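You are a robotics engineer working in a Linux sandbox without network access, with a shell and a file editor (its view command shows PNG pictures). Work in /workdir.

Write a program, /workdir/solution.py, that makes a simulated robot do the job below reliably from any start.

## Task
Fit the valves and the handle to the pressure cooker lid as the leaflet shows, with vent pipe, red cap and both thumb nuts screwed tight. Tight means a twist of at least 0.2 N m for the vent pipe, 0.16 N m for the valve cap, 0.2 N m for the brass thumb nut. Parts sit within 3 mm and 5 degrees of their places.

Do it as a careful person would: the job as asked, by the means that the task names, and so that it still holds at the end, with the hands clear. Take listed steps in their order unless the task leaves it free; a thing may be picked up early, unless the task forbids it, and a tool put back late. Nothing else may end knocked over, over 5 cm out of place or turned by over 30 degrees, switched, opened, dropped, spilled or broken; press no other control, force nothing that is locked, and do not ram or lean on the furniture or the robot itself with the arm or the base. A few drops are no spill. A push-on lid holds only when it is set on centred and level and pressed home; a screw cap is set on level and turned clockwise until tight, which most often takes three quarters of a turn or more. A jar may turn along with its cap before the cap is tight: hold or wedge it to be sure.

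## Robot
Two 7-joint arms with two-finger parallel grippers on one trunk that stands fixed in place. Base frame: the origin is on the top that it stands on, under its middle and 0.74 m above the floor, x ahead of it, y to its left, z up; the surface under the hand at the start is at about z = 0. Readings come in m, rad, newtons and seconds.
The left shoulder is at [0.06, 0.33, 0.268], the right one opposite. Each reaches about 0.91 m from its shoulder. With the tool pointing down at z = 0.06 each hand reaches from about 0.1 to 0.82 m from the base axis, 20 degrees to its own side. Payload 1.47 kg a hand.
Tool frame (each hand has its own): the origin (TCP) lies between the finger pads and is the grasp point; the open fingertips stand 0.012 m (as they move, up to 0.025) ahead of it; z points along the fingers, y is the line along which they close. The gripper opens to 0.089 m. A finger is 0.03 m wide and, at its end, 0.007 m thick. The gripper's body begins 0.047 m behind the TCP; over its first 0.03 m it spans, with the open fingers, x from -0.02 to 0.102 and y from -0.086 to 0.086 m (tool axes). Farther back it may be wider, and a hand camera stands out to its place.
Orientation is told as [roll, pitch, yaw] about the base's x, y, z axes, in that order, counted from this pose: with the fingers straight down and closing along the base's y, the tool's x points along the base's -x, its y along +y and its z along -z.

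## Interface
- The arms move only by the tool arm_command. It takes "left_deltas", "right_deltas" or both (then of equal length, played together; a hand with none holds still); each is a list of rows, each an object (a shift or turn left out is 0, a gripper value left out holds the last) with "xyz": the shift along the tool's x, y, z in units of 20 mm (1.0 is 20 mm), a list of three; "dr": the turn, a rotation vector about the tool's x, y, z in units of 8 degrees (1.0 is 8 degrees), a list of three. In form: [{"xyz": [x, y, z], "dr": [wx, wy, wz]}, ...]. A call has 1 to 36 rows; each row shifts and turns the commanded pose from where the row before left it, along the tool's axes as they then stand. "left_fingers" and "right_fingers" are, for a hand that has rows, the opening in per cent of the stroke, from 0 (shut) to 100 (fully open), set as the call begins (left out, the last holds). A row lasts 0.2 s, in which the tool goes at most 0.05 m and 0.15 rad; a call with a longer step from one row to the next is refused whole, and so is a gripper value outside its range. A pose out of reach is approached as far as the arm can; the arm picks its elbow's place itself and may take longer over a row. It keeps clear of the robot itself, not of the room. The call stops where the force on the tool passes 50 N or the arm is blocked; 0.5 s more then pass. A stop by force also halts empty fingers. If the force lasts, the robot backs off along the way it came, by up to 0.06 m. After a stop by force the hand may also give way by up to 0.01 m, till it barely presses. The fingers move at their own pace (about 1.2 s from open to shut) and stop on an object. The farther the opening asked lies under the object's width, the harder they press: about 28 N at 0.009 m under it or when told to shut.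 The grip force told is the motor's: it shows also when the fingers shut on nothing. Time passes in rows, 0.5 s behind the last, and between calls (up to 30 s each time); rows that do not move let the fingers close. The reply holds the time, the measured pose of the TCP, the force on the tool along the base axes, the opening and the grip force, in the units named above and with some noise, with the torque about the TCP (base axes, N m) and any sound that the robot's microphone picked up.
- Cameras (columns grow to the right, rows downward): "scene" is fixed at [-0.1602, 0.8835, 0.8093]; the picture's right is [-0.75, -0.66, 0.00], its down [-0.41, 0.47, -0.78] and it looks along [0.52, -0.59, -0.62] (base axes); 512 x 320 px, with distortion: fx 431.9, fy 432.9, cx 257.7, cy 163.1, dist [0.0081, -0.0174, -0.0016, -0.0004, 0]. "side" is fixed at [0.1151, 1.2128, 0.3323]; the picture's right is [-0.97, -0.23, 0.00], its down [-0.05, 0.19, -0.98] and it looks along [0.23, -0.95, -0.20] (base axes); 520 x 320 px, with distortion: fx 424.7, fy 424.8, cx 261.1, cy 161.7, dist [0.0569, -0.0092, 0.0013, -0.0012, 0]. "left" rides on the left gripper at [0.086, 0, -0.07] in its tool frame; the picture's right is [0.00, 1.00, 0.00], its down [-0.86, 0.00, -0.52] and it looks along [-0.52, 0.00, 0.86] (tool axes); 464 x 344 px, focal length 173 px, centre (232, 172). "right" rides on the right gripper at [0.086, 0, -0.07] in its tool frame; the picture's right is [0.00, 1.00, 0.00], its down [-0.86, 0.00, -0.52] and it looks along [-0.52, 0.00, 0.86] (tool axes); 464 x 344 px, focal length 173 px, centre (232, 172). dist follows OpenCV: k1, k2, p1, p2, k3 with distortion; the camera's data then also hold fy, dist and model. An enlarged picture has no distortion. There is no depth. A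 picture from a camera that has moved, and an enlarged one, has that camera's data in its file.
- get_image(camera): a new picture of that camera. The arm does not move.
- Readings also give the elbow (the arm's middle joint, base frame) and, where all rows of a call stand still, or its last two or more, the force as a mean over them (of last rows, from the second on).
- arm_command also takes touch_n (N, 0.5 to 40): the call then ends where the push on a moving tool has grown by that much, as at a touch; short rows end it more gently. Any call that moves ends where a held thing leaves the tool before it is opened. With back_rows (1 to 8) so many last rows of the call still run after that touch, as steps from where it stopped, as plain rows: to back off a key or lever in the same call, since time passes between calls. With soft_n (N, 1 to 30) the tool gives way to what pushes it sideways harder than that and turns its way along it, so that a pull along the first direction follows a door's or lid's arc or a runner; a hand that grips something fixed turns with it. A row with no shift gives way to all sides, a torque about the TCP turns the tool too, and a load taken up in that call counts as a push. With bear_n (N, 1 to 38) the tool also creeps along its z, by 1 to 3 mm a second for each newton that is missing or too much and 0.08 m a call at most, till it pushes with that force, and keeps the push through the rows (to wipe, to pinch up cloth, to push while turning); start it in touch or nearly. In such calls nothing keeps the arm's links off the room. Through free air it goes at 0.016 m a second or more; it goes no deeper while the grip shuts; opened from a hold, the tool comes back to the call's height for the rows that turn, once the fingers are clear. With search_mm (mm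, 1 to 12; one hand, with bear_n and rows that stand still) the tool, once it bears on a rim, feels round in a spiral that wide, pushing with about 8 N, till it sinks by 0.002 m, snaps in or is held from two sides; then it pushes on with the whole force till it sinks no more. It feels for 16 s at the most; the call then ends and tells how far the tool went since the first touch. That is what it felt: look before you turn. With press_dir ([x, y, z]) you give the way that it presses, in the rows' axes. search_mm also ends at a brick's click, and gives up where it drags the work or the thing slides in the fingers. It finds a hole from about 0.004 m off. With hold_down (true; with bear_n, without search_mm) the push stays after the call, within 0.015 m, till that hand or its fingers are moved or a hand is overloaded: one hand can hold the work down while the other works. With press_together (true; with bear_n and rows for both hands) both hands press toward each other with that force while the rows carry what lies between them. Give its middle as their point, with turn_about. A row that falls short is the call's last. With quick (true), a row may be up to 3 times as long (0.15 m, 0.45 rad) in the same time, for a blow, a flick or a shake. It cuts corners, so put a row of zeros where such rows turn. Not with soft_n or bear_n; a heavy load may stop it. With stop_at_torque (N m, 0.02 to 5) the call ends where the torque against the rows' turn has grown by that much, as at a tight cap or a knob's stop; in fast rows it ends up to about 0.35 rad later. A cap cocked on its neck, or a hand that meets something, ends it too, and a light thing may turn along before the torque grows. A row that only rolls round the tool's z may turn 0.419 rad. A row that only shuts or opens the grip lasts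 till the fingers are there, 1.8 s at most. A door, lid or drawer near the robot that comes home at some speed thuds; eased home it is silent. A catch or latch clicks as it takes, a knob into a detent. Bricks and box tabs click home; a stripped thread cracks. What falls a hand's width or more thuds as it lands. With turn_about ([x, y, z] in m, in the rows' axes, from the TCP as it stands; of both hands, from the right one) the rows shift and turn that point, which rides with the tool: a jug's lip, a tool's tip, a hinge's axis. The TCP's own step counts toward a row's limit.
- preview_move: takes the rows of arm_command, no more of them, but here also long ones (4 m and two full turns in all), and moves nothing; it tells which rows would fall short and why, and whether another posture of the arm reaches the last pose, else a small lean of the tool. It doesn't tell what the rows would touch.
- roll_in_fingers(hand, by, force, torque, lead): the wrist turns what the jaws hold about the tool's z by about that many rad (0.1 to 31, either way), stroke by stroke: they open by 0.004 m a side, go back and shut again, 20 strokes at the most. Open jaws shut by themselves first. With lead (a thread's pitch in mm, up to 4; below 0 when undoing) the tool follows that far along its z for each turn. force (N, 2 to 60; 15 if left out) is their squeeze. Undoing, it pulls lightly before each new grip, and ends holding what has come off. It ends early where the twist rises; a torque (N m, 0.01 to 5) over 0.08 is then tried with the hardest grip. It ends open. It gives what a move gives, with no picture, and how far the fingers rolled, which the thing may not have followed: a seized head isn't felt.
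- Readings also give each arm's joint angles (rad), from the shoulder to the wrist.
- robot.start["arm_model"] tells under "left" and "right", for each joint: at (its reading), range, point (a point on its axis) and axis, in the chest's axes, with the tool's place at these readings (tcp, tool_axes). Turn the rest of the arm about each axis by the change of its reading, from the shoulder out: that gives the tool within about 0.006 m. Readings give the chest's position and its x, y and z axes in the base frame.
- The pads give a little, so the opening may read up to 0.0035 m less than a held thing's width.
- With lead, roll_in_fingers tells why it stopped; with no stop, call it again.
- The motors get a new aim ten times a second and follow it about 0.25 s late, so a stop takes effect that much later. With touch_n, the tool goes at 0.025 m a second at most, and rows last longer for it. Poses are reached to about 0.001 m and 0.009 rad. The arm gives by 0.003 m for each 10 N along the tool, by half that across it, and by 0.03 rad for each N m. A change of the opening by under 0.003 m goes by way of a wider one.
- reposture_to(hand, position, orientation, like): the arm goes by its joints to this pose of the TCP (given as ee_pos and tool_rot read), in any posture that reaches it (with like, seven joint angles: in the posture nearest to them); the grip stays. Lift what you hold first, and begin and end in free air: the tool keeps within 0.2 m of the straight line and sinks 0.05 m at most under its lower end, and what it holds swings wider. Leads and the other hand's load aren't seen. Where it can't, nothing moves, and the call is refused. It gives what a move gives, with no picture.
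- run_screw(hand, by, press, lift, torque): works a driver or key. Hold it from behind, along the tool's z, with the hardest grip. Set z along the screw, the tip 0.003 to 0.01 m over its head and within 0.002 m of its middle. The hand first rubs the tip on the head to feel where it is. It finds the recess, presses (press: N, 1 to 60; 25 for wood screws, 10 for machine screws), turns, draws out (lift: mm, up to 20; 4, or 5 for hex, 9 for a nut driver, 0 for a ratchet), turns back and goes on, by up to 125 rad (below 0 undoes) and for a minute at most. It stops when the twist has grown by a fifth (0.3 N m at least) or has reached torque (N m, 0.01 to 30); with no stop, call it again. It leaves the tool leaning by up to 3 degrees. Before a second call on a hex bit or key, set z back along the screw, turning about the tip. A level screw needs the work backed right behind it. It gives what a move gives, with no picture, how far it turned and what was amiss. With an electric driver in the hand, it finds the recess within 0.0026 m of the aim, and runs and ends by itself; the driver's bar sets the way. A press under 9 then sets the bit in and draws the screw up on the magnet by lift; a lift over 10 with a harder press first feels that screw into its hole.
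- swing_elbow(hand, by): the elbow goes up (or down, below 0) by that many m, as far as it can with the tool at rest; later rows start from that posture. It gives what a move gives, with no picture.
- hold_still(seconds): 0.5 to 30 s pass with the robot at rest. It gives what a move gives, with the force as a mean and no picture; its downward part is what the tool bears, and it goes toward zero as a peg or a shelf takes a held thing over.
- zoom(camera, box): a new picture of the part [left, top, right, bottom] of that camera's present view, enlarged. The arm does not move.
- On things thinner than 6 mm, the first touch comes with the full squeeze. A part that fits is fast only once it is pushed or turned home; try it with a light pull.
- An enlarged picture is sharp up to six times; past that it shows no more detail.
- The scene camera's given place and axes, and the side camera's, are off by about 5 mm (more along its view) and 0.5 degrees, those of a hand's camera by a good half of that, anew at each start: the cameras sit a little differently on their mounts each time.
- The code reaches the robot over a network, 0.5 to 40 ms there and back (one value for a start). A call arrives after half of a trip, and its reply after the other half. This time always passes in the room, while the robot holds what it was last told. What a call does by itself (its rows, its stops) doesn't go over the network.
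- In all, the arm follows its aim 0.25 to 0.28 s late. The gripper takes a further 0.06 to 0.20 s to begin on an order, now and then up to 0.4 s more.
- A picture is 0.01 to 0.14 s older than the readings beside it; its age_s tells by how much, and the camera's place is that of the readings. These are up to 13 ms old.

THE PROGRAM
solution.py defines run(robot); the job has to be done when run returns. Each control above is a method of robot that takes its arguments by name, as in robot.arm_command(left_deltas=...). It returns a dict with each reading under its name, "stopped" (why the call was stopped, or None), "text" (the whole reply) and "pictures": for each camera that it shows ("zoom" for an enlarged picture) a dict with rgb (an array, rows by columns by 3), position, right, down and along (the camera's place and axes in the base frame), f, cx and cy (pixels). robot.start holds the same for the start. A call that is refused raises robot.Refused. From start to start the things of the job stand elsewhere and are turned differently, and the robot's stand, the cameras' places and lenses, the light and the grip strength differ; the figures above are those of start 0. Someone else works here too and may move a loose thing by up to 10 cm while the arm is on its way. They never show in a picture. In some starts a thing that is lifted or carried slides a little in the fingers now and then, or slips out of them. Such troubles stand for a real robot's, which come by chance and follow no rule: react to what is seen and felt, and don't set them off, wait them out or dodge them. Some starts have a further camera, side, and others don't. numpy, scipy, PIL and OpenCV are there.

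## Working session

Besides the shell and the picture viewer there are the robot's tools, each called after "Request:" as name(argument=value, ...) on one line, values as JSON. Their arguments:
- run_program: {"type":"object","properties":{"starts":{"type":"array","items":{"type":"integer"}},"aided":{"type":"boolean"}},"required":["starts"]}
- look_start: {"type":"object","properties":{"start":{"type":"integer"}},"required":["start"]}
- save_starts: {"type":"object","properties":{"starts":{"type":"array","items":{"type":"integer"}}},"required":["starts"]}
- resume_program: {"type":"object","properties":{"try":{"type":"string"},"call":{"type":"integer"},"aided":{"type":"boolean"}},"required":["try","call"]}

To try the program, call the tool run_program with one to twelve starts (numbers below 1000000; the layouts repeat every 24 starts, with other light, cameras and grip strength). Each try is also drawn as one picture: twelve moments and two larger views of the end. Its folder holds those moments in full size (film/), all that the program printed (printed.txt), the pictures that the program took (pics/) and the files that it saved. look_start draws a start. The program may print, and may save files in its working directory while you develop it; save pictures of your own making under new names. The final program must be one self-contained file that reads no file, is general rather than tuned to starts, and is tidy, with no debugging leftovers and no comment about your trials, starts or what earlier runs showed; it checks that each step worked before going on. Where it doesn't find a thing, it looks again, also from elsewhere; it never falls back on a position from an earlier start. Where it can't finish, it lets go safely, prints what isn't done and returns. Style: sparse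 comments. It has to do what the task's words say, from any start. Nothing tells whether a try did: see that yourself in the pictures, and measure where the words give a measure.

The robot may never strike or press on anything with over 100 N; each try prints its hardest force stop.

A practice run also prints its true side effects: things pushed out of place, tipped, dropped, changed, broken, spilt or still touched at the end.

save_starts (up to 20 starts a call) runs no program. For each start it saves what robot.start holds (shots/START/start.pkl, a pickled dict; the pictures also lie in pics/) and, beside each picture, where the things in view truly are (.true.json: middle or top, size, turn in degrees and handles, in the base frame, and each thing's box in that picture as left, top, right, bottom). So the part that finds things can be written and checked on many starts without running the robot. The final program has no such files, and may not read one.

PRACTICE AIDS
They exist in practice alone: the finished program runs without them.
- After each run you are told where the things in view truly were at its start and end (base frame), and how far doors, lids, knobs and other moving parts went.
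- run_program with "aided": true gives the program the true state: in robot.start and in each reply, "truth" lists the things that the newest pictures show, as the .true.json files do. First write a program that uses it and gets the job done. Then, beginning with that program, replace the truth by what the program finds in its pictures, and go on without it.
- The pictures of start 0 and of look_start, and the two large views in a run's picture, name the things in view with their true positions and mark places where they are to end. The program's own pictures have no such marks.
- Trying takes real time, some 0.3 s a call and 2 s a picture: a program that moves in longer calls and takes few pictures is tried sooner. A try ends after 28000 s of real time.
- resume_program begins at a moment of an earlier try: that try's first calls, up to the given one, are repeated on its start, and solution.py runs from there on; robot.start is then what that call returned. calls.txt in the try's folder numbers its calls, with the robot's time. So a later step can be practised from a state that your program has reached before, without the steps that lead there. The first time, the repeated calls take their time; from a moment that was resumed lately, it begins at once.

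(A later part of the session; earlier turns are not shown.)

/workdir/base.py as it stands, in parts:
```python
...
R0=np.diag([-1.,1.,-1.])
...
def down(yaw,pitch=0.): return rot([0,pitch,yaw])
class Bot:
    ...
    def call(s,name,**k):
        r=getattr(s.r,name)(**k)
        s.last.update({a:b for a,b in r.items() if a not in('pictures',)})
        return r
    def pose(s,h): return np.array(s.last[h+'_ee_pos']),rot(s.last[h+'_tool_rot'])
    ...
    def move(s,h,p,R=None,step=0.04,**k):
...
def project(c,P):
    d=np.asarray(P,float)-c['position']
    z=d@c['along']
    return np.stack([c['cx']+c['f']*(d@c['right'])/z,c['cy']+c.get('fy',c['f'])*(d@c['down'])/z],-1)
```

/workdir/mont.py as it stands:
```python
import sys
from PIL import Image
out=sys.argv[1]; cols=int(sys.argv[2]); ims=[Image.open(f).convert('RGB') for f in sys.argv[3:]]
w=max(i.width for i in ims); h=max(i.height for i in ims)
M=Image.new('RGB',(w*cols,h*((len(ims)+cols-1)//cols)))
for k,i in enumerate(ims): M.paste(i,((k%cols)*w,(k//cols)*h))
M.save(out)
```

View /workdir/runs/005_start0/film.png

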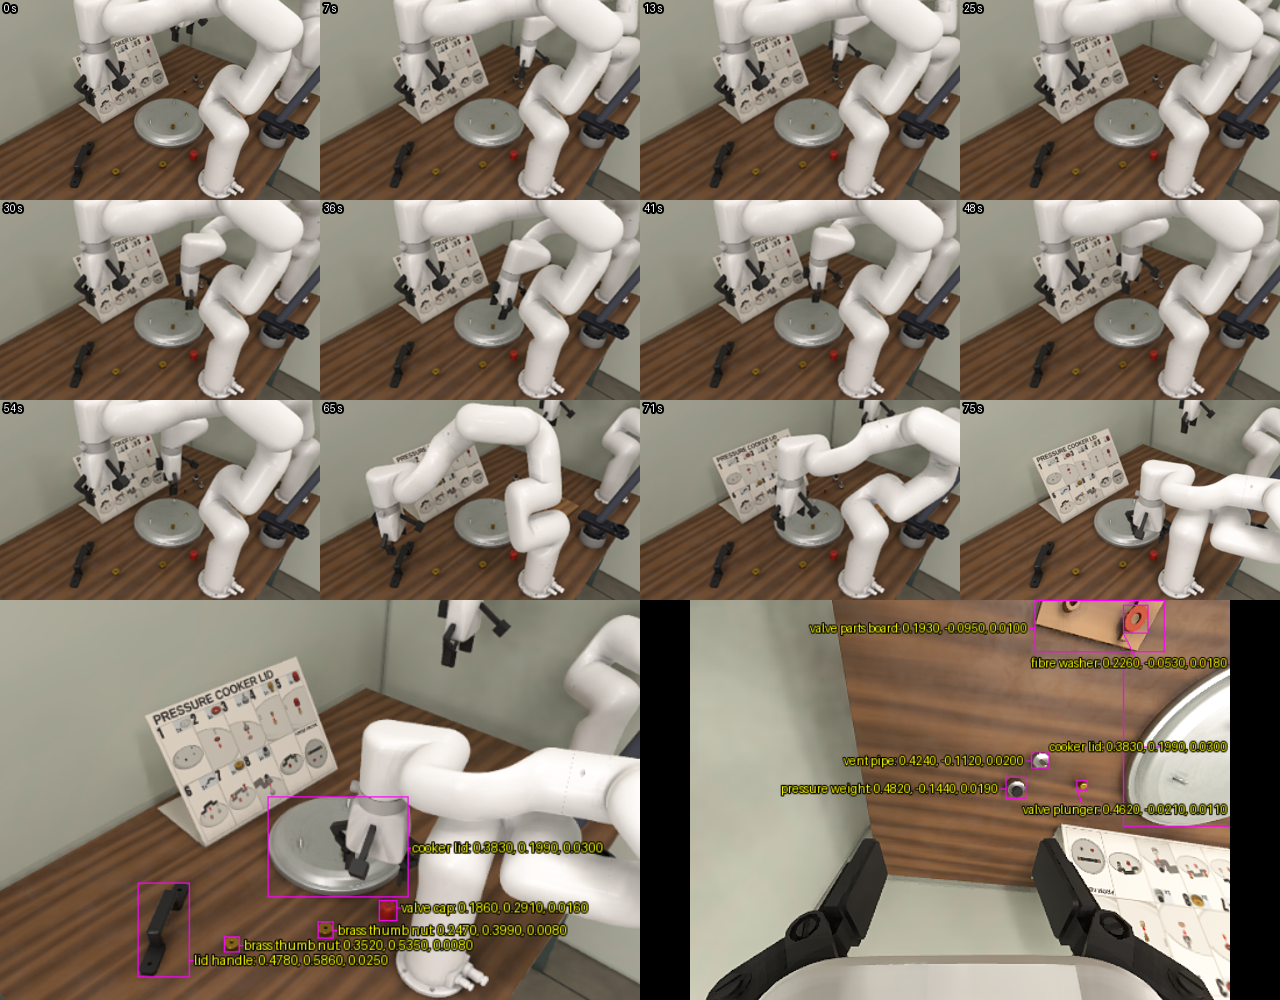

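```bash
cd /workdir; head -8 runs/005_start0/printed.txt; ls runs/005_start0; ls *.pkl; cat runs/005_start0/calls.txt | head -20
```

```text
move right [ 0.424 -0.112  0.1  ] err [-1.9 -1.8  0. ] [-0.001  0.005  0.002]
STOP stopped in row 2 (right hand): the arm was blocked (forearm on something outside); the commanded pose is now the measured one
move right [ 0.4089 -0.1664  0.1025] err [12.3 52.7 -1. ] [-0.421  0.407 -0.911]
move right [ 0.482 -0.144  0.099] err [ 1.5 -2.2  0.1] [0.005 0.001 0.   ]
STOP stopped in row 2 (right hand): the arm was blocked (forearm on something outside); the commanded pose is now the measured one
move right [ 0.4669 -0.1984  0.1015] err [15.8 53.7 -0.8] [-0.424  0.401 -0.903]
move right [ 0.462 -0.021  0.091] err [ 0.3 -0.8 -0.1] [-0.001  0.003  0.002]
STOP stopped in row 7 (right hand): the arm was blocked (forearm on something outside); the commanded pose is now the measured one
calls.txt
close0.pkl
film
film.png
pics
printed.txt
solution.py
1 2.0 s arm_command
2 3.0 s hold_still
3 3.1 s zoom
4 6.7 s arm_command
5 7.8 s hold_still
6 7.8 s zoom
7 8.8 s arm_command
8 9.8 s hold_still
9 9.8 s zoom
10 11.6 s arm_command
11 12.6 s hold_still
12 12.7 s zoom
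13 14.0 s arm_command
14 15.1 s hold_still
15 15.1 s zoom
16 17.8 s arm_command
17 18.8 s hold_still
18 18.9 s zoom
19 20.6 s arm_command
20 21.7 s hold_stillls: cannot access '*.pkl': No such file or directory
```

```bash
cd /workdir; python3 mont.py m.png 4 $(for i in 0 1 2 3 5 6 7 14 19 20 21 22; do echo shots/$i/pics/000_side.png; done); python3 mont.py m2.png 5 runs/005_start0/pics/*zoom.png; python3 -c "
from PIL import Image
i=Image.open('m2.png'); i.resize((i.width*4//5,i.height*4//5),Image.LANCZOS).save('m2.png')"
```

```text
(no output)
```

View /workdir/m.png

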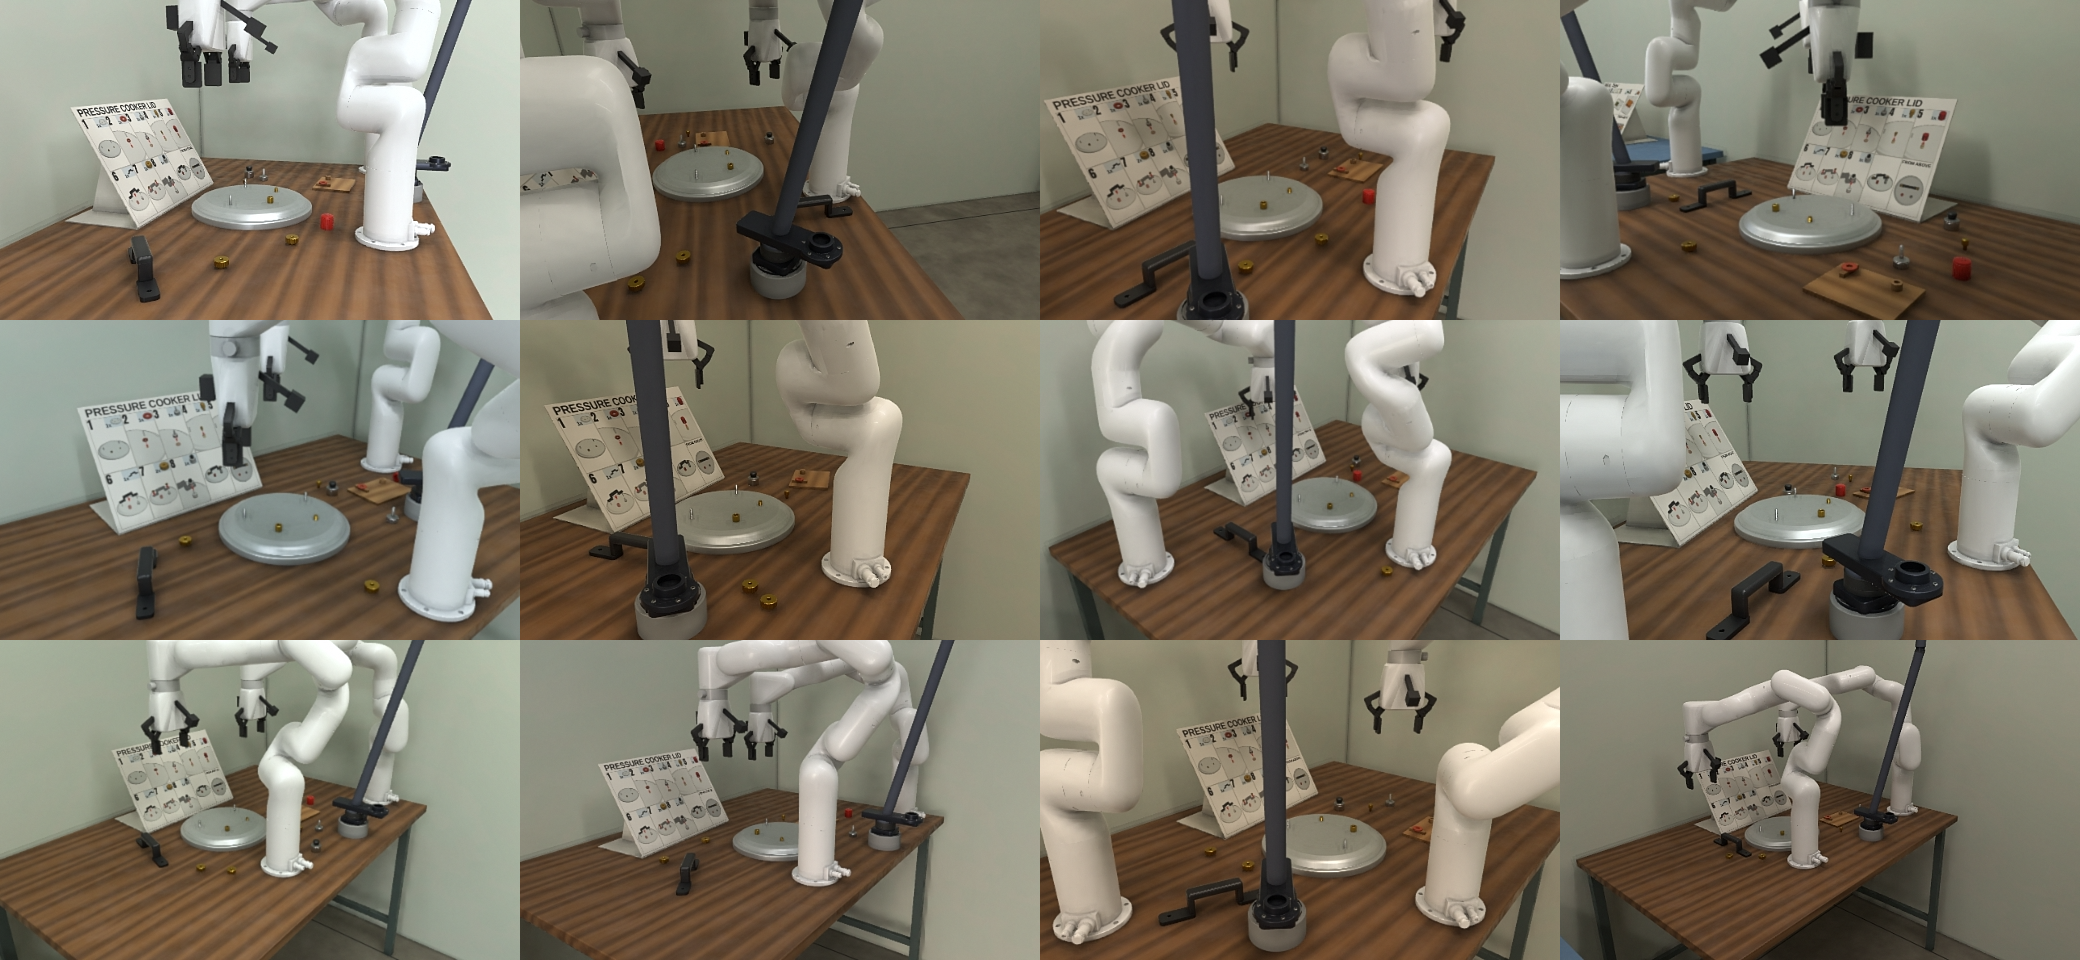

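View /workdir/m2.png

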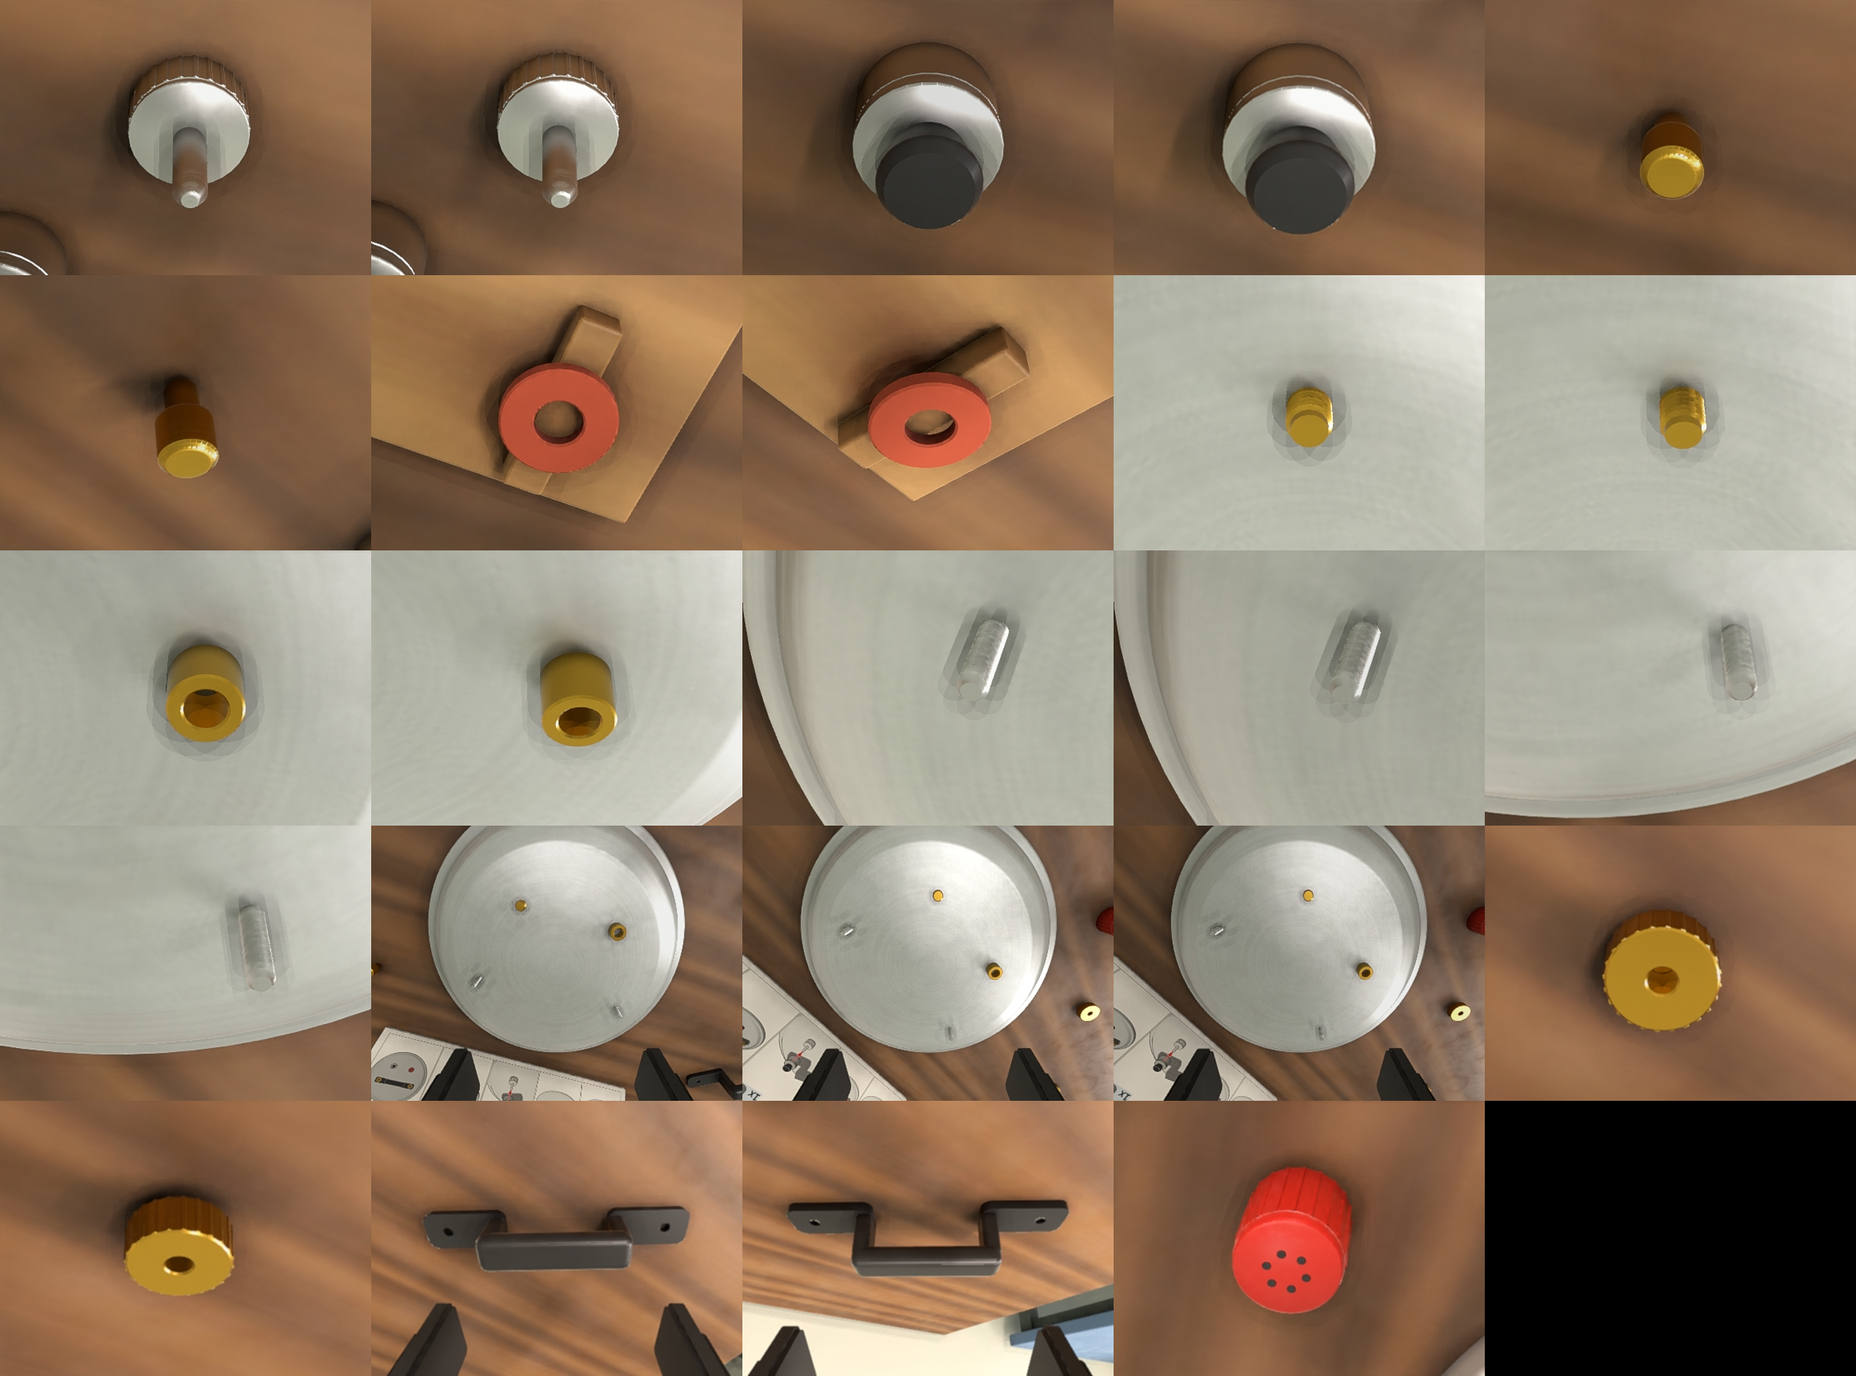

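```bash
cd /workdir
cat > kin.py <<'E'
class Chain:
    def __init__(s,m,chest):
        s.at=np.array(m['at']); s.lim=np.array(m['range']); s.pt=np.array(m['point'])+chest; s.ax=np.array(m['axis'])
        s.ax/=np.linalg.norm(s.ax,axis=1)[:,None]
        s.tcp=np.array(m['tcp'])+chest; s.R=Rot.from_matrix(np.array(m['tool_axes']).T).as_matrix()
    def fk(s,q):
        R=np.eye(3); t=np.zeros(3); P=[];A=[]
        Rs=Rot.from_rotvec(s.ax*(np.asarray(q)-s.at)[:,None]).as_matrix()
        for i in range(7):
            P.append(R@s.pt[i]+t); A.append(R@s.ax[i])
            t=t+R@(s.pt[i]-Rs[i]@s.pt[i]); R=R@Rs[i]
        return R@s.tcp+t,R@s.R,np.array(P),np.array(A)
    def ik(s,p,R,q):
        q=np.array(q,float); free=[0,1,3,4,5,6]
        for _ in range(100):
            a,B,P,A=s.fk(q)
            e=np.r_[p-a,0.3*Rot.from_matrix(R@B.T).as_rotvec()]
            if np.linalg.norm(e)<1e-4: return q
            J=np.vstack([np.cross(A,a-P).T,0.3*A.T])[:,free]
            d=J.T@np.linalg.solve(J@J.T+1e-4*np.eye(6),e)
            q[free]+=d*min(1,0.4/np.abs(d).max())
        return None
def rpy(R): return Rot.from_matrix(R@R0).as_euler('xyz').tolist()
E
cat > t1.py <<'E'
def st(b,h,tag=''):
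    L=b.last; print(tag,'t',L['t'],L[h+'_ee_pos'],L[h+'_tool_rot'],'q',L[h+'_joint angles'],'el',L[h+'_elbow'],'w',L[h+'_gripper_width'],'F',L[h+'_contact_force'])
def rep(b,C,h,p,R,q3=0):
    sg=-1 if h=='left' else 1
    base=C.pt[0]; az=np.arctan2(p[1]-base[1],p[0]-base[0])
    q=C.ik(np.array(p),R,[sg*az,0.3,q3,1.7,0,1.2,0]); q[6]=(q[6]+np.pi)%(2*np.pi)-np.pi
    print('want',np.round(q,3))
    try:
        r=b.call('reposture_to',hand=h,position=list(p),orientation=rpy(R),like=q.tolist())
        print([k for k in r if k not in b.r.start], r['stopped'])
    except b.r.Refused as e: print('refused',e)
    st(b,h,'rep')
def run(robot):
    b=Bot(robot); h='right'
    C=Chain(robot.start['arm_model'][h],np.array(robot.start['chest position']))
    p=[0.33,-0.2,0.15]
    rep(b,C,h,p,down(-1.2))
    for i in range(2): b.call('hold_still',seconds=0.5); st(b,h)
    for d in ([0,0,0],[.05,0,0],[.05,0,0],[-.05,0,0],[-.025,0,0],[0,.025,0],[0,.025,0],[0,-.05,0],[0,0,.05],[0,0,-.05]):
        b.call('arm_command',right_deltas=[{'xyz':d}]); st(b,h,str(d))
    b.call('hold_still',seconds=0.5); st(b,h)
    for p,y in (([0.5,-0.25,0.15],-1.2),([0.33,0.1,0.15],-1.2),([0.33,0.1,0.15],-3.5),([0.26,-0.25,0.15],-3.5),([0.33,-0.2,0.15],-1.2)):
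        b.move(h,p,down(y)); st(b,h)
        b.call('hold_still',seconds=0.5); st(b,h)
    for f in (100,70,50,35,25,15,0):
        b.call('arm_command',right_deltas=[{}],right_fingers=f)
        b.move(h,[0.33,-0.2,0.04],down(-1.2))
        b.call('get_image',camera='right')
        r=b.call('arm_command',right_deltas=[{'xyz':[0,0,0.05]}]*36,touch_n=2); print(r['stopped']); st(b,h,'touch %d'%f)
        b.call('hold_still',seconds=0.5); st(b,h)
        b.move(h,[0.33,-0.2,0.04],down(-1.2))
    b.move(h,[0.33,-0.2,0.2],down(-1.2))
    rep(b,C,h,[0.33,-0.2,0.2],down(2.2))
    rep(b,C,h,[0.33,0.15,0.15],down(2.9))
    print(b.last['text'])
    for cam in ('side','scene'): b.call('get_image',camera=cam)
E
cat base.py kin.py t1.py > solution.py
```

```text
(no output)
```

Request:
run_program(starts=[0])

```text
start 0: the program ran to its end; ended at 100 s after 71 calls; force stops 0; side effects: none; picture: runs/006_start0/film.png
truly, at the start (base frame, m): cooker lid middle [0.383, 0.199, 0.03], turned 93.0 degrees; fibre washer middle [0.226, -0.053, 0.018], turned -96.0 degrees; pressure weight middle [0.482, -0.144, 0.019], turned 157.0 degrees; valve plunger middle [0.462, -0.021, 0.011], turned -110.0 degrees; lid handle middle [0.478, 0.586, 0.025], turned -55.0 degrees; vent pipe middle [0.424, -0.112, 0.02], turned 164.0 degrees; valve cap middle [0.186, 0.291, 0.016], turned 116.0 degrees; brass thumb nut middle [0.247, 0.399, 0.008], turned -4.0 degrees; brass thumb nut middle [0.352, 0.535, 0.008], turned 14.0 degrees; leaflet middle [0.673, 0.184, 0.133], turned -93.0 degrees; valve parts board middle [0.193, -0.095, 0.01], turned -96.0 degrees
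truly, at the end (base frame, m): cooker lid middle [0.383, 0.199, 0.03], turned 93.0 degrees; fibre washer middle [0.226, -0.053, 0.018], turned -96.0 degrees; pressure weight middle [0.482, -0.144, 0.019], turned 157.0 degrees; valve plunger middle [0.462, -0.021, 0.011], turned -110.0 degrees; lid handle middle [0.478, 0.586, 0.025], turned -55.0 degrees; vent pipe middle [0.424, -0.112, 0.02], turned 164.0 degrees; valve cap middle [0.186, 0.291, 0.016], turned 116.0 degrees; brass thumb nut middle [0.247, 0.399, 0.008], turned -4.0 degrees; brass thumb nut middle [0.352, 0.535, 0.008], turned 14.0 degrees; valve parts board middle [0.193, -0.095, 0.01], turned -96.0 degrees; leaflet middle [0.673, 0.184, 0.133], turned -93.0 degrees
-0.2, -0.5, 1.3]
 t 83.2 [0.331, -0.1989, 0.0254] [-0.002, -0.003, -1.199] q [1.311, -0.117, -0.922, 2.845, -0.258, 0.382, -1.307] el [0.0999, -0.346, 0.5642] w 0.0129 F [-0.9, -0.3, 0.4]
move right [ 0.33 -0.2   0.04] err [-1.7 -0.1 -0.2] [ 0.005  0.002 -0.001]
move right [ 0.33 -0.2   0.04] err [-0.5  0.1  0. ] [-0.003 -0.002  0.001]
stopped in row 17 (right hand): the force on the tool changed by as much as was asked; the commanded pose now lies on the row's line, as far along as the tool got
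touch 0 t 89.9 [0.3305, -0.2004, 0.0243] [0.001, -0.002, -1.199] q [1.302, -0.119, -0.918, 2.852, -0.267, 0.372, -1.306] el [0.0982, -0.3445, 0.5646] w 0.0001 F [-0.2, -0.4, -0.3]
 t 91.0 [0.3306, -0.2003, 0.0243] [0.001, -0.002, -1.199] q [1.302, -0.117, -0.918, 2.852, -0.265, 0.372, -1.306] el [0.0982, -0.3445, 0.5646] w 0.0001 F [-0.5, -0.7, -0.1]
move right [ 0.33 -0.2   0.04] err [ 0.1 -0.7  0.7] [-0.003 -0.004  0.001]
STOP stopped in row 4 (right hand): the arm was blocked (forearm on something outside); the commanded pose is now the measured one
move right [ 0.33 -0.2   0.2 ] err [ -0.7  -1.7 -70.8] [-0.003 -0.016  0.008]
want [ 0.449 -0.57   0.     2.641  0.     1.071  1.39 ]
['hardest press of base, trunk or arm so far', 'stops so far'] None
rep t 97.4 [0.33, -0.1997, 0.2001] [-0.001, 0.004, 2.199] q [0.407, -0.572, 0.042, 2.642, 0.023, 1.07, 1.374] el [-0.047, -0.3734, 0.5437] w 0.0001 F [0.3, -0.5, -0.4]
want [1.058 0.344 0.    1.826 0.    0.971 1.3  ]
['hardest press of base, trunk or arm so far', 'stops so far'] None
rep t 100.0 [0.3302, 0.1488, 0.1498] [-0.002, -0.002, 2.899] q [1.035, 0.34, 0.023, 1.833, -0.007, 0.967, 1.304] el [0.1324, -0.2032, 0.5273] w 0.0001 F [-0.4, -0.1, 0.0]
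t: 100.0
left_ee_pos: [0.3865, 0.5112, 0.3279]
left_tool_rot: [0.0, 0.0, 0.0]
left_contact_force: [0.9, 0.0, 0.3]
left_moment: [-0.03, 0.0, 0.01]
left_gripper_width: 0.0887
left_finger_force: 0.1
left_joint angles: [-1.1, -0.414, 0.478, 2.107, 0.188, 1.408, 2.454]
left_elbow: [0.0472, 0.2491, 0.5545]
right_ee_pos: [0.3302, 0.1488, 0.1498]
right_tool_rot: [-0.002, -0.002, 2.899]
right_contact_force: [-0.4, -0.1, 0.0]
right_moment: [0.02, 0.03, 0.0]
right_gripper_width: 0.0001
right_finger_force: 22.8
right_joint angles: [1.035, 0.34, 0.023, 1.833, -0.007, 0.967, 1.304]
right_elbow: [0.1324, -0.2032, 0.5273]
chest position: [-0.0001, 0.0, 0.2679]
chest axes: [[1.0, 0.0, 0.0], [0.0, 1.0, 0.0], [0.0, 0.0, 1.0]]
hardest press of base, trunk or arm so far: 55 N
stops so far: 3
```

```bash
cd /workdir; cat $(ls -d runs/* | tail -1)/printed.txt | head -60
```

```text
want [ 0.449 -0.49   0.     2.739  0.     0.893 -1.493]
[] None
rep t 2.4 [0.33, -0.2, 0.1501] [0.002, 0.0, -1.201] q [0.45, -0.492, -0.002, 2.742, 0.0, 0.89, -1.492] el [-0.024, -0.365, 0.5522] w 0.0889 F [0.6, 0.2, 0.2]
 t 3.5 [0.3301, -0.2, 0.1501] [0.002, 0.0, -1.199] q [0.45, -0.492, -0.002, 2.74, -0.002, 0.892, -1.492] el [-0.024, -0.365, 0.5522] w 0.0889 F [-0.2, -0.1, -0.2]
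 t 4.5 [0.3301, -0.2, 0.1501] [0.002, 0.0, -1.199] q [0.45, -0.492, -0.002, 2.74, -0.002, 0.892, -1.492] el [-0.024, -0.365, 0.5522] w 0.0889 F [0.3, -0.1, 0.7]
[0, 0, 0] t 5.2 [0.3301, -0.2, 0.1501] [0.002, 0.0, -1.199] q [0.45, -0.492, -0.002, 2.74, -0.002, 0.892, -1.492] el [-0.024, -0.365, 0.5522] w 0.0889 F [0.0, 1.0, 0.6]
[0.05, 0, 0] t 6.0 [0.3292, -0.1995, 0.15] [0.002, 0.0, -1.199] q [0.452, -0.494, 0.0, 2.742, 0.0, 0.892, -1.491] el [-0.024, -0.365, 0.5522] w 0.0889 F [0.6, 0.4, -0.1]
[0.05, 0, 0] t 6.7 [0.3294, -0.1977, 0.1509] [0.002, 0.0, -1.199] q [0.454, -0.49, 0.003, 2.737, 0.002, 0.894, -1.487] el [-0.024, -0.365, 0.5522] w 0.0889 F [0.2, -1.0, -0.6]
[-0.05, 0, 0] t 7.5 [0.3294, -0.1987, 0.1499] [0.002, 0.0, -1.199] q [0.452, -0.492, 0.0, 2.74, 0.0, 0.892, -1.489] el [-0.024, -0.365, 0.5522] w 0.0889 F [-0.3, 0.2, 0.0]
[-0.025, 0, 0] t 8.2 [0.3301, -0.1995, 0.1501] [0.002, 0.0, -1.199] q [0.452, -0.49, -0.002, 2.74, 0.0, 0.892, -1.492] el [-0.024, -0.365, 0.5522] w 0.0889 F [-0.8, 0.5, -0.2]
[0, 0.025, 0] t 9.0 [0.3301, -0.1995, 0.1501] [0.002, 0.0, -1.199] q [0.452, -0.49, -0.002, 2.74, 0.0, 0.892, -1.492] el [-0.024, -0.365, 0.5522] w 0.0889 F [-0.2, -0.2, 0.4]
[0, 0.025, 0] t 9.8 [0.3309, -0.1988, 0.1499] [0.002, 0.0, -1.199] q [0.452, -0.487, -0.002, 2.737, 0.0, 0.89, -1.491] el [-0.0157, -0.3719, 0.5531] w 0.0889 F [0.6, -0.5, 0.6]
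[0, -0.05, 0] t 10.5 [0.3292, -0.1988, 0.1498] [0.002, 0.0, -1.199] q [0.452, -0.492, 0.0, 2.742, 0.0, 0.892, -1.489] el [-0.0218, -0.368, 0.5536] w 0.0889 F [-0.3, 1.3, 0.5]
[0, 0, 0.05] t 11.2 [0.3299, -0.1999, 0.1489] [0.002, 0.0, -1.199] q [0.452, -0.489, -0.002, 2.742, -0.002, 0.887, -1.492] el [-0.0223, -0.3698, 0.5485] w 0.0889 F [0.4, 0.0, -0.1]
[0, 0, -0.05] t 12.0 [0.3302, -0.1998, 0.1497] [0.002, 0.0, -1.199] q [0.45, -0.49, -0.002, 2.74, -0.002, 0.89, -1.492] el [-0.0211, -0.3695, 0.5516] w 0.0889 F [0.5, -0.8, -0.1]
 t 13.0 [0.3302, -0.1998, 0.1496] [0.002, 0.0, -1.199] q [0.45, -0.49, -0.002, 2.74, -0.002, 0.89, -1.492] el [-0.022, -0.3701, 0.5519] w 0.0889 F [0.4, 0.2, -0.1]
move right [ 0.5  -0.25  0.15] err [ 1.9 -1.2  0.7] [0.002 0.001 0.001]
 t 14.7 [0.5019, -0.2512, 0.1507] [0.0, 0.002, -1.199] q [0.346, 0.03, -0.171, 2.243, 0.009, 0.869, -1.773] el [0.1221, -0.3165, 0.5589] w 0.0889 F [0.0, 0.0, 0.4]
 t 15.8 [0.5014, -0.2513, 0.151] [0.002, 0.0, -1.199] q [0.346, 0.028, -0.171, 2.244, 0.007, 0.867, -1.772] el [0.1183, -0.3176, 0.5612] w 0.0889 F [0.3, -0.4, 0.0]
move right [0.33 0.1  0.15] err [ 0.1  2.8 -1.1] [-0.002 -0.001 -0.001]
 t 18.3 [0.3301, 0.1028, 0.1489] [0.0, -0.002, -1.201] q [0.771, 0.229, 0.257, 2.004, -0.075, 0.92, -0.874] el [0.1321, -0.2394, 0.542] w 0.0889 F [-0.4, 0.6, 0.5]
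 t 19.4 [0.3293, 0.103, 0.1488] [0.002, 0.0, -1.199] q [0.77, 0.225, 0.258, 2.007, -0.073, 0.916, -0.876] el [0.1347, -0.2388, 0.543] w 0.0889 F [-0.2, 0.8, 0.7]
move right [0.33 0.1  0.15] err [-1.3 -0.5  0.9] [-0.002  0.004 -0.006]
 t 23.3 [0.3287, 0.0995, 0.1509] [0.003, -0.003, 2.777] q [0.951, 0.209, 0.063, 2.012, -0.012, 0.923, 1.384] el [0.1222, -0.2365, 0.5429] w 0.0889 F [0.8, 0.3, 0.2]
 t 24.4 [0.3288, 0.0994, 0.1508] [0.004, -0.004, 2.78] q [0.949, 0.209, 0.063, 2.012, -0.012, 0.923, 1.381] el [0.1236, -0.237, 0.5423] w 0.0889 F [-0.2, 1.2, 0.1]
STOP stopped in row 9 (right hand): the arm was blocked (forearm on something outside); the commanded pose is now the measured one
move right [ 0.26 -0.25  0.15] err [ 5.9 39.2 -0.4] [0.001 0.007 0.004]
 t 27.6 [0.2659, -0.2108, 0.1496] [0.002, -0.007, 2.787] q [0.682, -0.784, -0.168, 2.908, -0.134, 1.021, 0.988] el [-0.0683, -0.4417, 0.51] w 0.0889 F [0.1, -0.9, 0.2]
 t 28.6 [0.2659, -0.2107, 0.1496] [0.002, -0.007, 2.787] q [0.682, -0.784, -0.169, 2.908, -0.134, 1.021, 0.988] el [-0.0683, -0.4417, 0.51] w 0.0889 F [-0.3, 1.0, 0.3]
STOP stopped in row 8 (right hand): the arm was blocked (forearm on something outside); the commanded pose is now the measured one
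move right [ 0.33 -0.2   0.15] err [-41.5  -7.5  -0.5] [-0.01   0.004 -1.521]
 t 30.6 [0.2885, -0.2075, 0.1495] [0.0, -0.01, -2.721] q [0.836, -0.698, -0.354, 2.841, -0.267, 0.995, 0.291] el [-0.0273, -0.4524, 0.523] w 0.0889 F [-0.1, -0.1, -0.1]
 t 31.6 [0.2885, -0.2075, 0.1495] [0.0, -0.01, -2.721] q [0.836, -0.698, -0.353, 2.841, -0.267, 0.995, 0.291] el [-0.0273, -0.4524, 0.523] w 0.0889 F [-0.4, 0.5, 0.1]
move right [ 0.33 -0.2   0.04] err [0.6 1.  0.4] [-0.003 -0.001 -0.001]
stopped in row 29 (right hand): the force on the tool changed by as much as was asked; the commanded pose now lies on the row's line, as far along as the tool got
touch 100 t 41.5 [0.3289, -0.2002, 0.0124] [0.002, -0.001, -1.201] q [1.382, -0.042, -0.962, 2.859, -0.124, 0.307, -1.401] el [0.1075, -0.323, 0.5597] w 0.0889 F [-0.3, -0.5, 0.8]
 t 42.6 [0.329, -0.2003, 0.0124] [0.002, -0.001, -1.201] q [1.382, -0.044, -0.962, 2.859, -0.126, 0.307, -1.4] el [0.1075, -0.323, 0.5597] w 0.0889 F [0.0, -0.1, 0.4]
move right [ 0.33 -0.2   0.04] err [-0.9  0.2  0.4] [ 0.002  0.001 -0.001]
move right [ 0.33 -0.2   0.04] err [ 0.2 -0.1 -0.3] [ 0.002  0.001 -0.001]
stopped in row 21 (right hand): the force on the tool changed by as much as was asked; the commanded pose now lies on the row's line, as far along as the tool got
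touch 70 t 50.3 [0.3301, -0.2015, 0.0206] [0.0, 0.002, -1.201] q [1.346, -0.099, -0.96, 2.854, -0.23, 0.354, -1.335] el [0.1007, -0.3359, 0.5629] w 0.0616 F [-0.2, 0.3, 0.8]
 t 51.3 [0.3301, -0.2015, 0.0206] [0.0, 0.002, -1.201] q [1.346, -0.099, -0.96, 2.854, -0.23, 0.354, -1.335] el [0.1043, -0.3411, 0.5625] w 0.0616 F [0.2, -0.3, 0.7]
move right [ 0.33 -0.2   0.04] err [0.8 0.6 0.1] [0.    0.    0.008]
move right [ 0.33 -0.2   0.04] err [-1.   0.1 -0.3] [-0.001  0.002  0.003]
stopped in row 19 (right hand): the force on the tool changed by as much as was asked; the commanded pose now lies on the row's line, as far along as the tool got
touch 50 t 58.4 [0.3304, -0.1994, 0.0235] [0.0, 0.0, -1.197] q [1.33, -0.112, -0.942, 2.848, -0.253, 0.372, -1.316] el [0.1009, -0.3399, 0.5625] w 0.045 F [-1.3, -0.3, 1.6]
 t 59.5 [0.3304, -0.1994, 0.0235] [0.0, 0.0, -1.197] q [1.33, -0.112, -0.942, 2.848, -0.253, 0.372, -1.316] el [0.1009, -0.3399, 0.5625] w 0.045 F [0.0, -0.3, 0.7]
move right [ 0.33 -0.2   0.04] err [-1.2  0.5 -1.1] [ 0.     0.    -0.003]
move right [ 0.33 -0.2   0.04] err [ 0.9  0.4 -0.2] [0.    0.    0.002]
stopped in row 18 (right hand): the force on the tool changed by as much as was asked; the commanded pose now lies on the row's line, as far along as the tool got
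touch 35 t 66.6 [0.3309, -0.1986, 0.0248] [0.0, 0.0, -1.198] q [1.323, -0.117, -0.934, 2.847, -0.258, 0.377, -1.311] el [0.0998, -0.342, 0.5625] w 0.0308 F [-0.3, -0.2, 0.4]
 t 67.6 [0.3309, -0.1986, 0.0248] [0.0, 0.0, -1.198] q [1.323, -0.117, -0.934, 2.847, -0.26, 0.377, -1.311] el [0.0998, -0.342, 0.5625] w 0.0308 F [-0.2, 0.4, 0.0]
move right [ 0.33 -0.2   0.04] err [0.1 0.5 0.7] [ 0.001 -0.002  0.002]
move right [ 0.33 -0.2   0.04] err [1.1 0.2 0. ] [ 0.001 -0.002 -0.006]
stopped in row 17 (right hand): the force on the tool changed by as much as was asked; the commanded pose now lies on the row's line, as far along as the tool got
touch 25 t 74.3 [0.3322, -0.2005, 0.0254] [0.002, 0.0, -1.206] q [1.314, -0.117, -0.932, 2.845, -0.26, 0.377, -1.309] el [0.1005, -0.3453, 0.5642] w 0.0219 F [-0.4, -0.1, 0.0]
 t 75.4 [0.3313, -0.2013, 0.0255] [0.0, 0.0, -1.204] q [1.309, -0.122, -0.93, 2.848, -0.269, 0.377, -1.304] el [0.0959, -0.3467, 0.5638] w 0.0219 F [0.7, 0.2, 0.4]
move right [ 0.33 -0.2   0.04] err [ 0.5  0.4 -1.1] [-0.003  0.001  0.003]
move right [ 0.33 -0.2   0.04] err [0.6 0.1 0.5] [-0.004  0.001  0.001]
stopped in row 18 (right hand): the force on the tool changed by as much as was asked; the commanded pose now lies on the row's line, as far along as the tool got
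```

```bash
cd /workdir
cat > t1.py <<'E'
import pickle,time
LOG=[]
def zoom_at(b,cam,P,half,tag):
    p,R=b.pose(cam)
    c={'position':p+R@[0.086,0,-0.07],'right':R@[0,1,0],'down':R@[-0.8563,0,-0.5165],'along':R@[-0.5165,0,0.8563],'f':172.8,'cx':232,'cy':172}
    u,v=project(c,P); d=(np.array(P)-c['position'])@c['along']; h=max(28.7,half*c['f']/d)
    r=b.call('zoom',camera=cam,box=[int(u-h*1.35),int(v-h),int(u+h*1.35),int(v+h)])
    LOG.append((tag,cam,p,R,r['pictures']['zoom']))
def rep(b,C,h,p,R,q3=0):
    sg=-1 if h=='left' else 1
    base=C.pt[0]; az=np.arctan2(p[1]-base[1],p[0]-base[0])
    q=C.ik(np.array(p),R,[sg*az,0.3,q3,1.7,0,1.2,0])
    if q is None: print('no ik'); return False
    q=(q+np.pi)%(2*np.pi)-np.pi
    try:
        r=b.call('reposture_to',hand=h,position=list(p),orientation=rpy(R),like=q.tolist())
        if r['stopped']: print(r['stopped'])
        b.call('hold_still',seconds=0.5)
        return True
    except b.r.Refused as e: print('refused',e,p)
def run(robot):
    b=Bot(robot); h='right'; t0=time.time()
    T={x['name']:x for x in robot.start['truth']}
    print(robot.start['truth'][0])
    C=Chain(robot.start['arm_model'][h],np.array(robot.start['chest position']))
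    CL=Chain(robot.start['arm_model']['left'],np.array(robot.start['chest position']))
    rep(b,CL,'left',[0.25,0.12,0.45],down(0))
    L=np.array([0.388,-0.136,0.03]); a=np.radians(131); Rz=np.array([[np.cos(a),-np.sin(a),0],[np.sin(a),np.cos(a),0],[0,0,1]])
    items=[('pipe',[0.604,-0.312,0.02]),('weight',[0.684,-0.399,0.019]),('plunger',[0.637,-0.506,0.011]),('washer',[0.536,-0.401,0.018]),('cap',[0.348,-0.401,0.016]),
      ('stub',L+Rz@[-0.05,0.05,0.007]),('seat',L+Rz@[0.05,0.05,0.007]),('studA',L+Rz@[-0.085,-0.05,0.015])]
    for name,P in items:
        P=np.array(P)
        for yaw,pitch,dz in ((-3.4,0,0.08),(1.3,0,0.08),(-1.6,0,0.08),(-1.6,-0.75,0.08)):
            R=down(yaw,pitch)
            if pitch: P2=P+[0,0,0.025]
            else: P2=P
            if pitch and name in('weight','stub','seat','studA'): R=down(1.0,pitch)
            if pitch and name in('weight',): R=down(0.9,pitch)
            if pitch and name in('studA',): R=down(2.2,pitch)
            if pitch: rep(b,C,h,P2-R[:,2]*dz+[0,0,0.06],R)
            if rep(b,C,h,P2-R[:,2]*dz,R): zoom_at(b,h,P,0.028,name)
            if pitch: rep(b,C,h,P+[0,0,0.17],down(-1.6))
    for yaw in (-1.6,-3.4,1.3):
        rep(b,C,h,L+[0,0,0.15],down(yaw)); zoom_at(b,h,L,0.16,'lid')
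    rep(b,C,h,[0.5,-0.45,0.2],down(-1.6))
    h='left'
    for name,P,half in (('handle',[0.164,0.057,0.025],0.085),('nut',[0.142,-0.067,0.008],0.028)):
        for yaw,pitch,dz in ((0.56,0,0.12),(3.7,0,0.12),(2.13,0,0.12)):
            R=down(yaw,pitch)
            if rep(b,CL,h,np.array(P)-R[:,2]*dz,R): zoom_at(b,h,P,half,name)
    pickle.dump(LOG,open('close2.pkl','wb')); print(time.time()-t0)
E
cat base.py kin.py t1.py > solution.py
```

```text
(no output)
```

Request:
run_program(starts=[2], aided=true)

```text
start 2: the program ran to its end; ended at 225 s after 159 calls; force stops 0; side effects: none; picture: runs/007_start2/film.png
truly, at the start (base frame, m): cooker lid middle [0.388, -0.136, 0.03], turned 131.0 degrees; fibre washer middle [0.536, -0.401, 0.018], turned -47.0 degrees; pressure weight middle [0.684, -0.399, 0.019], turned -72.0 degrees; valve plunger middle [0.637, -0.506, 0.011], turned -51.0 degrees; lid handle middle [0.164, 0.057, 0.025], turned 122.0 degrees; vent pipe middle [0.604, -0.312, 0.02], turned -118.0 degrees; valve cap middle [0.348, -0.401, 0.016], turned -19.0 degrees; brass thumb nut middle [0.142, -0.067, 0.008], turned 15.0 degrees; brass thumb nut middle [0.196, -0.229, 0.008], turned 2.0 degrees; leaflet middle [0.586, 0.099, 0.133], turned -45.0 degrees; valve parts board middle [0.547, -0.453, 0.01], turned -47.0 degrees
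truly, at the end (base frame, m): cooker lid middle [0.388, -0.136, 0.03], turned 131.0 degrees; fibre washer middle [0.536, -0.401, 0.018], turned -47.0 degrees; pressure weight middle [0.684, -0.399, 0.019], turned -72.0 degrees; valve plunger middle [0.637, -0.506, 0.011], turned -51.0 degrees; lid handle middle [0.164, 0.057, 0.025], turned 122.0 degrees; vent pipe middle [0.604, -0.312, 0.02], turned -118.0 degrees; valve cap middle [0.348, -0.401, 0.016], turned -19.0 degrees; brass thumb nut middle [0.142, -0.067, 0.008], turned 15.0 degrees; brass thumb nut middle [0.196, -0.229, 0.008], turned 2.0 degrees; valve parts board middle [0.547, -0.453, 0.01], turned -47.0 degrees
{'name': 'cooker lid', 'centre': [0.388, -0.136, 0.03], 'size': [0.304, 0.304, 0.06], 'yaw': 131.0, 'tilt': 0, 'foot_top_z': [0.0, 0.06]}
203.57602262496948
```

```bash
cd /workdir; python3 mont.py m2.png 8 runs/007_start2/pics/*zoom.png; python3 -c "
from PIL import Image
i=Image.open('m2.png'); i.resize((i.width//2,i.height//2),Image.LANCZOS).save('m2.png')"
```

```text
(no output)
```

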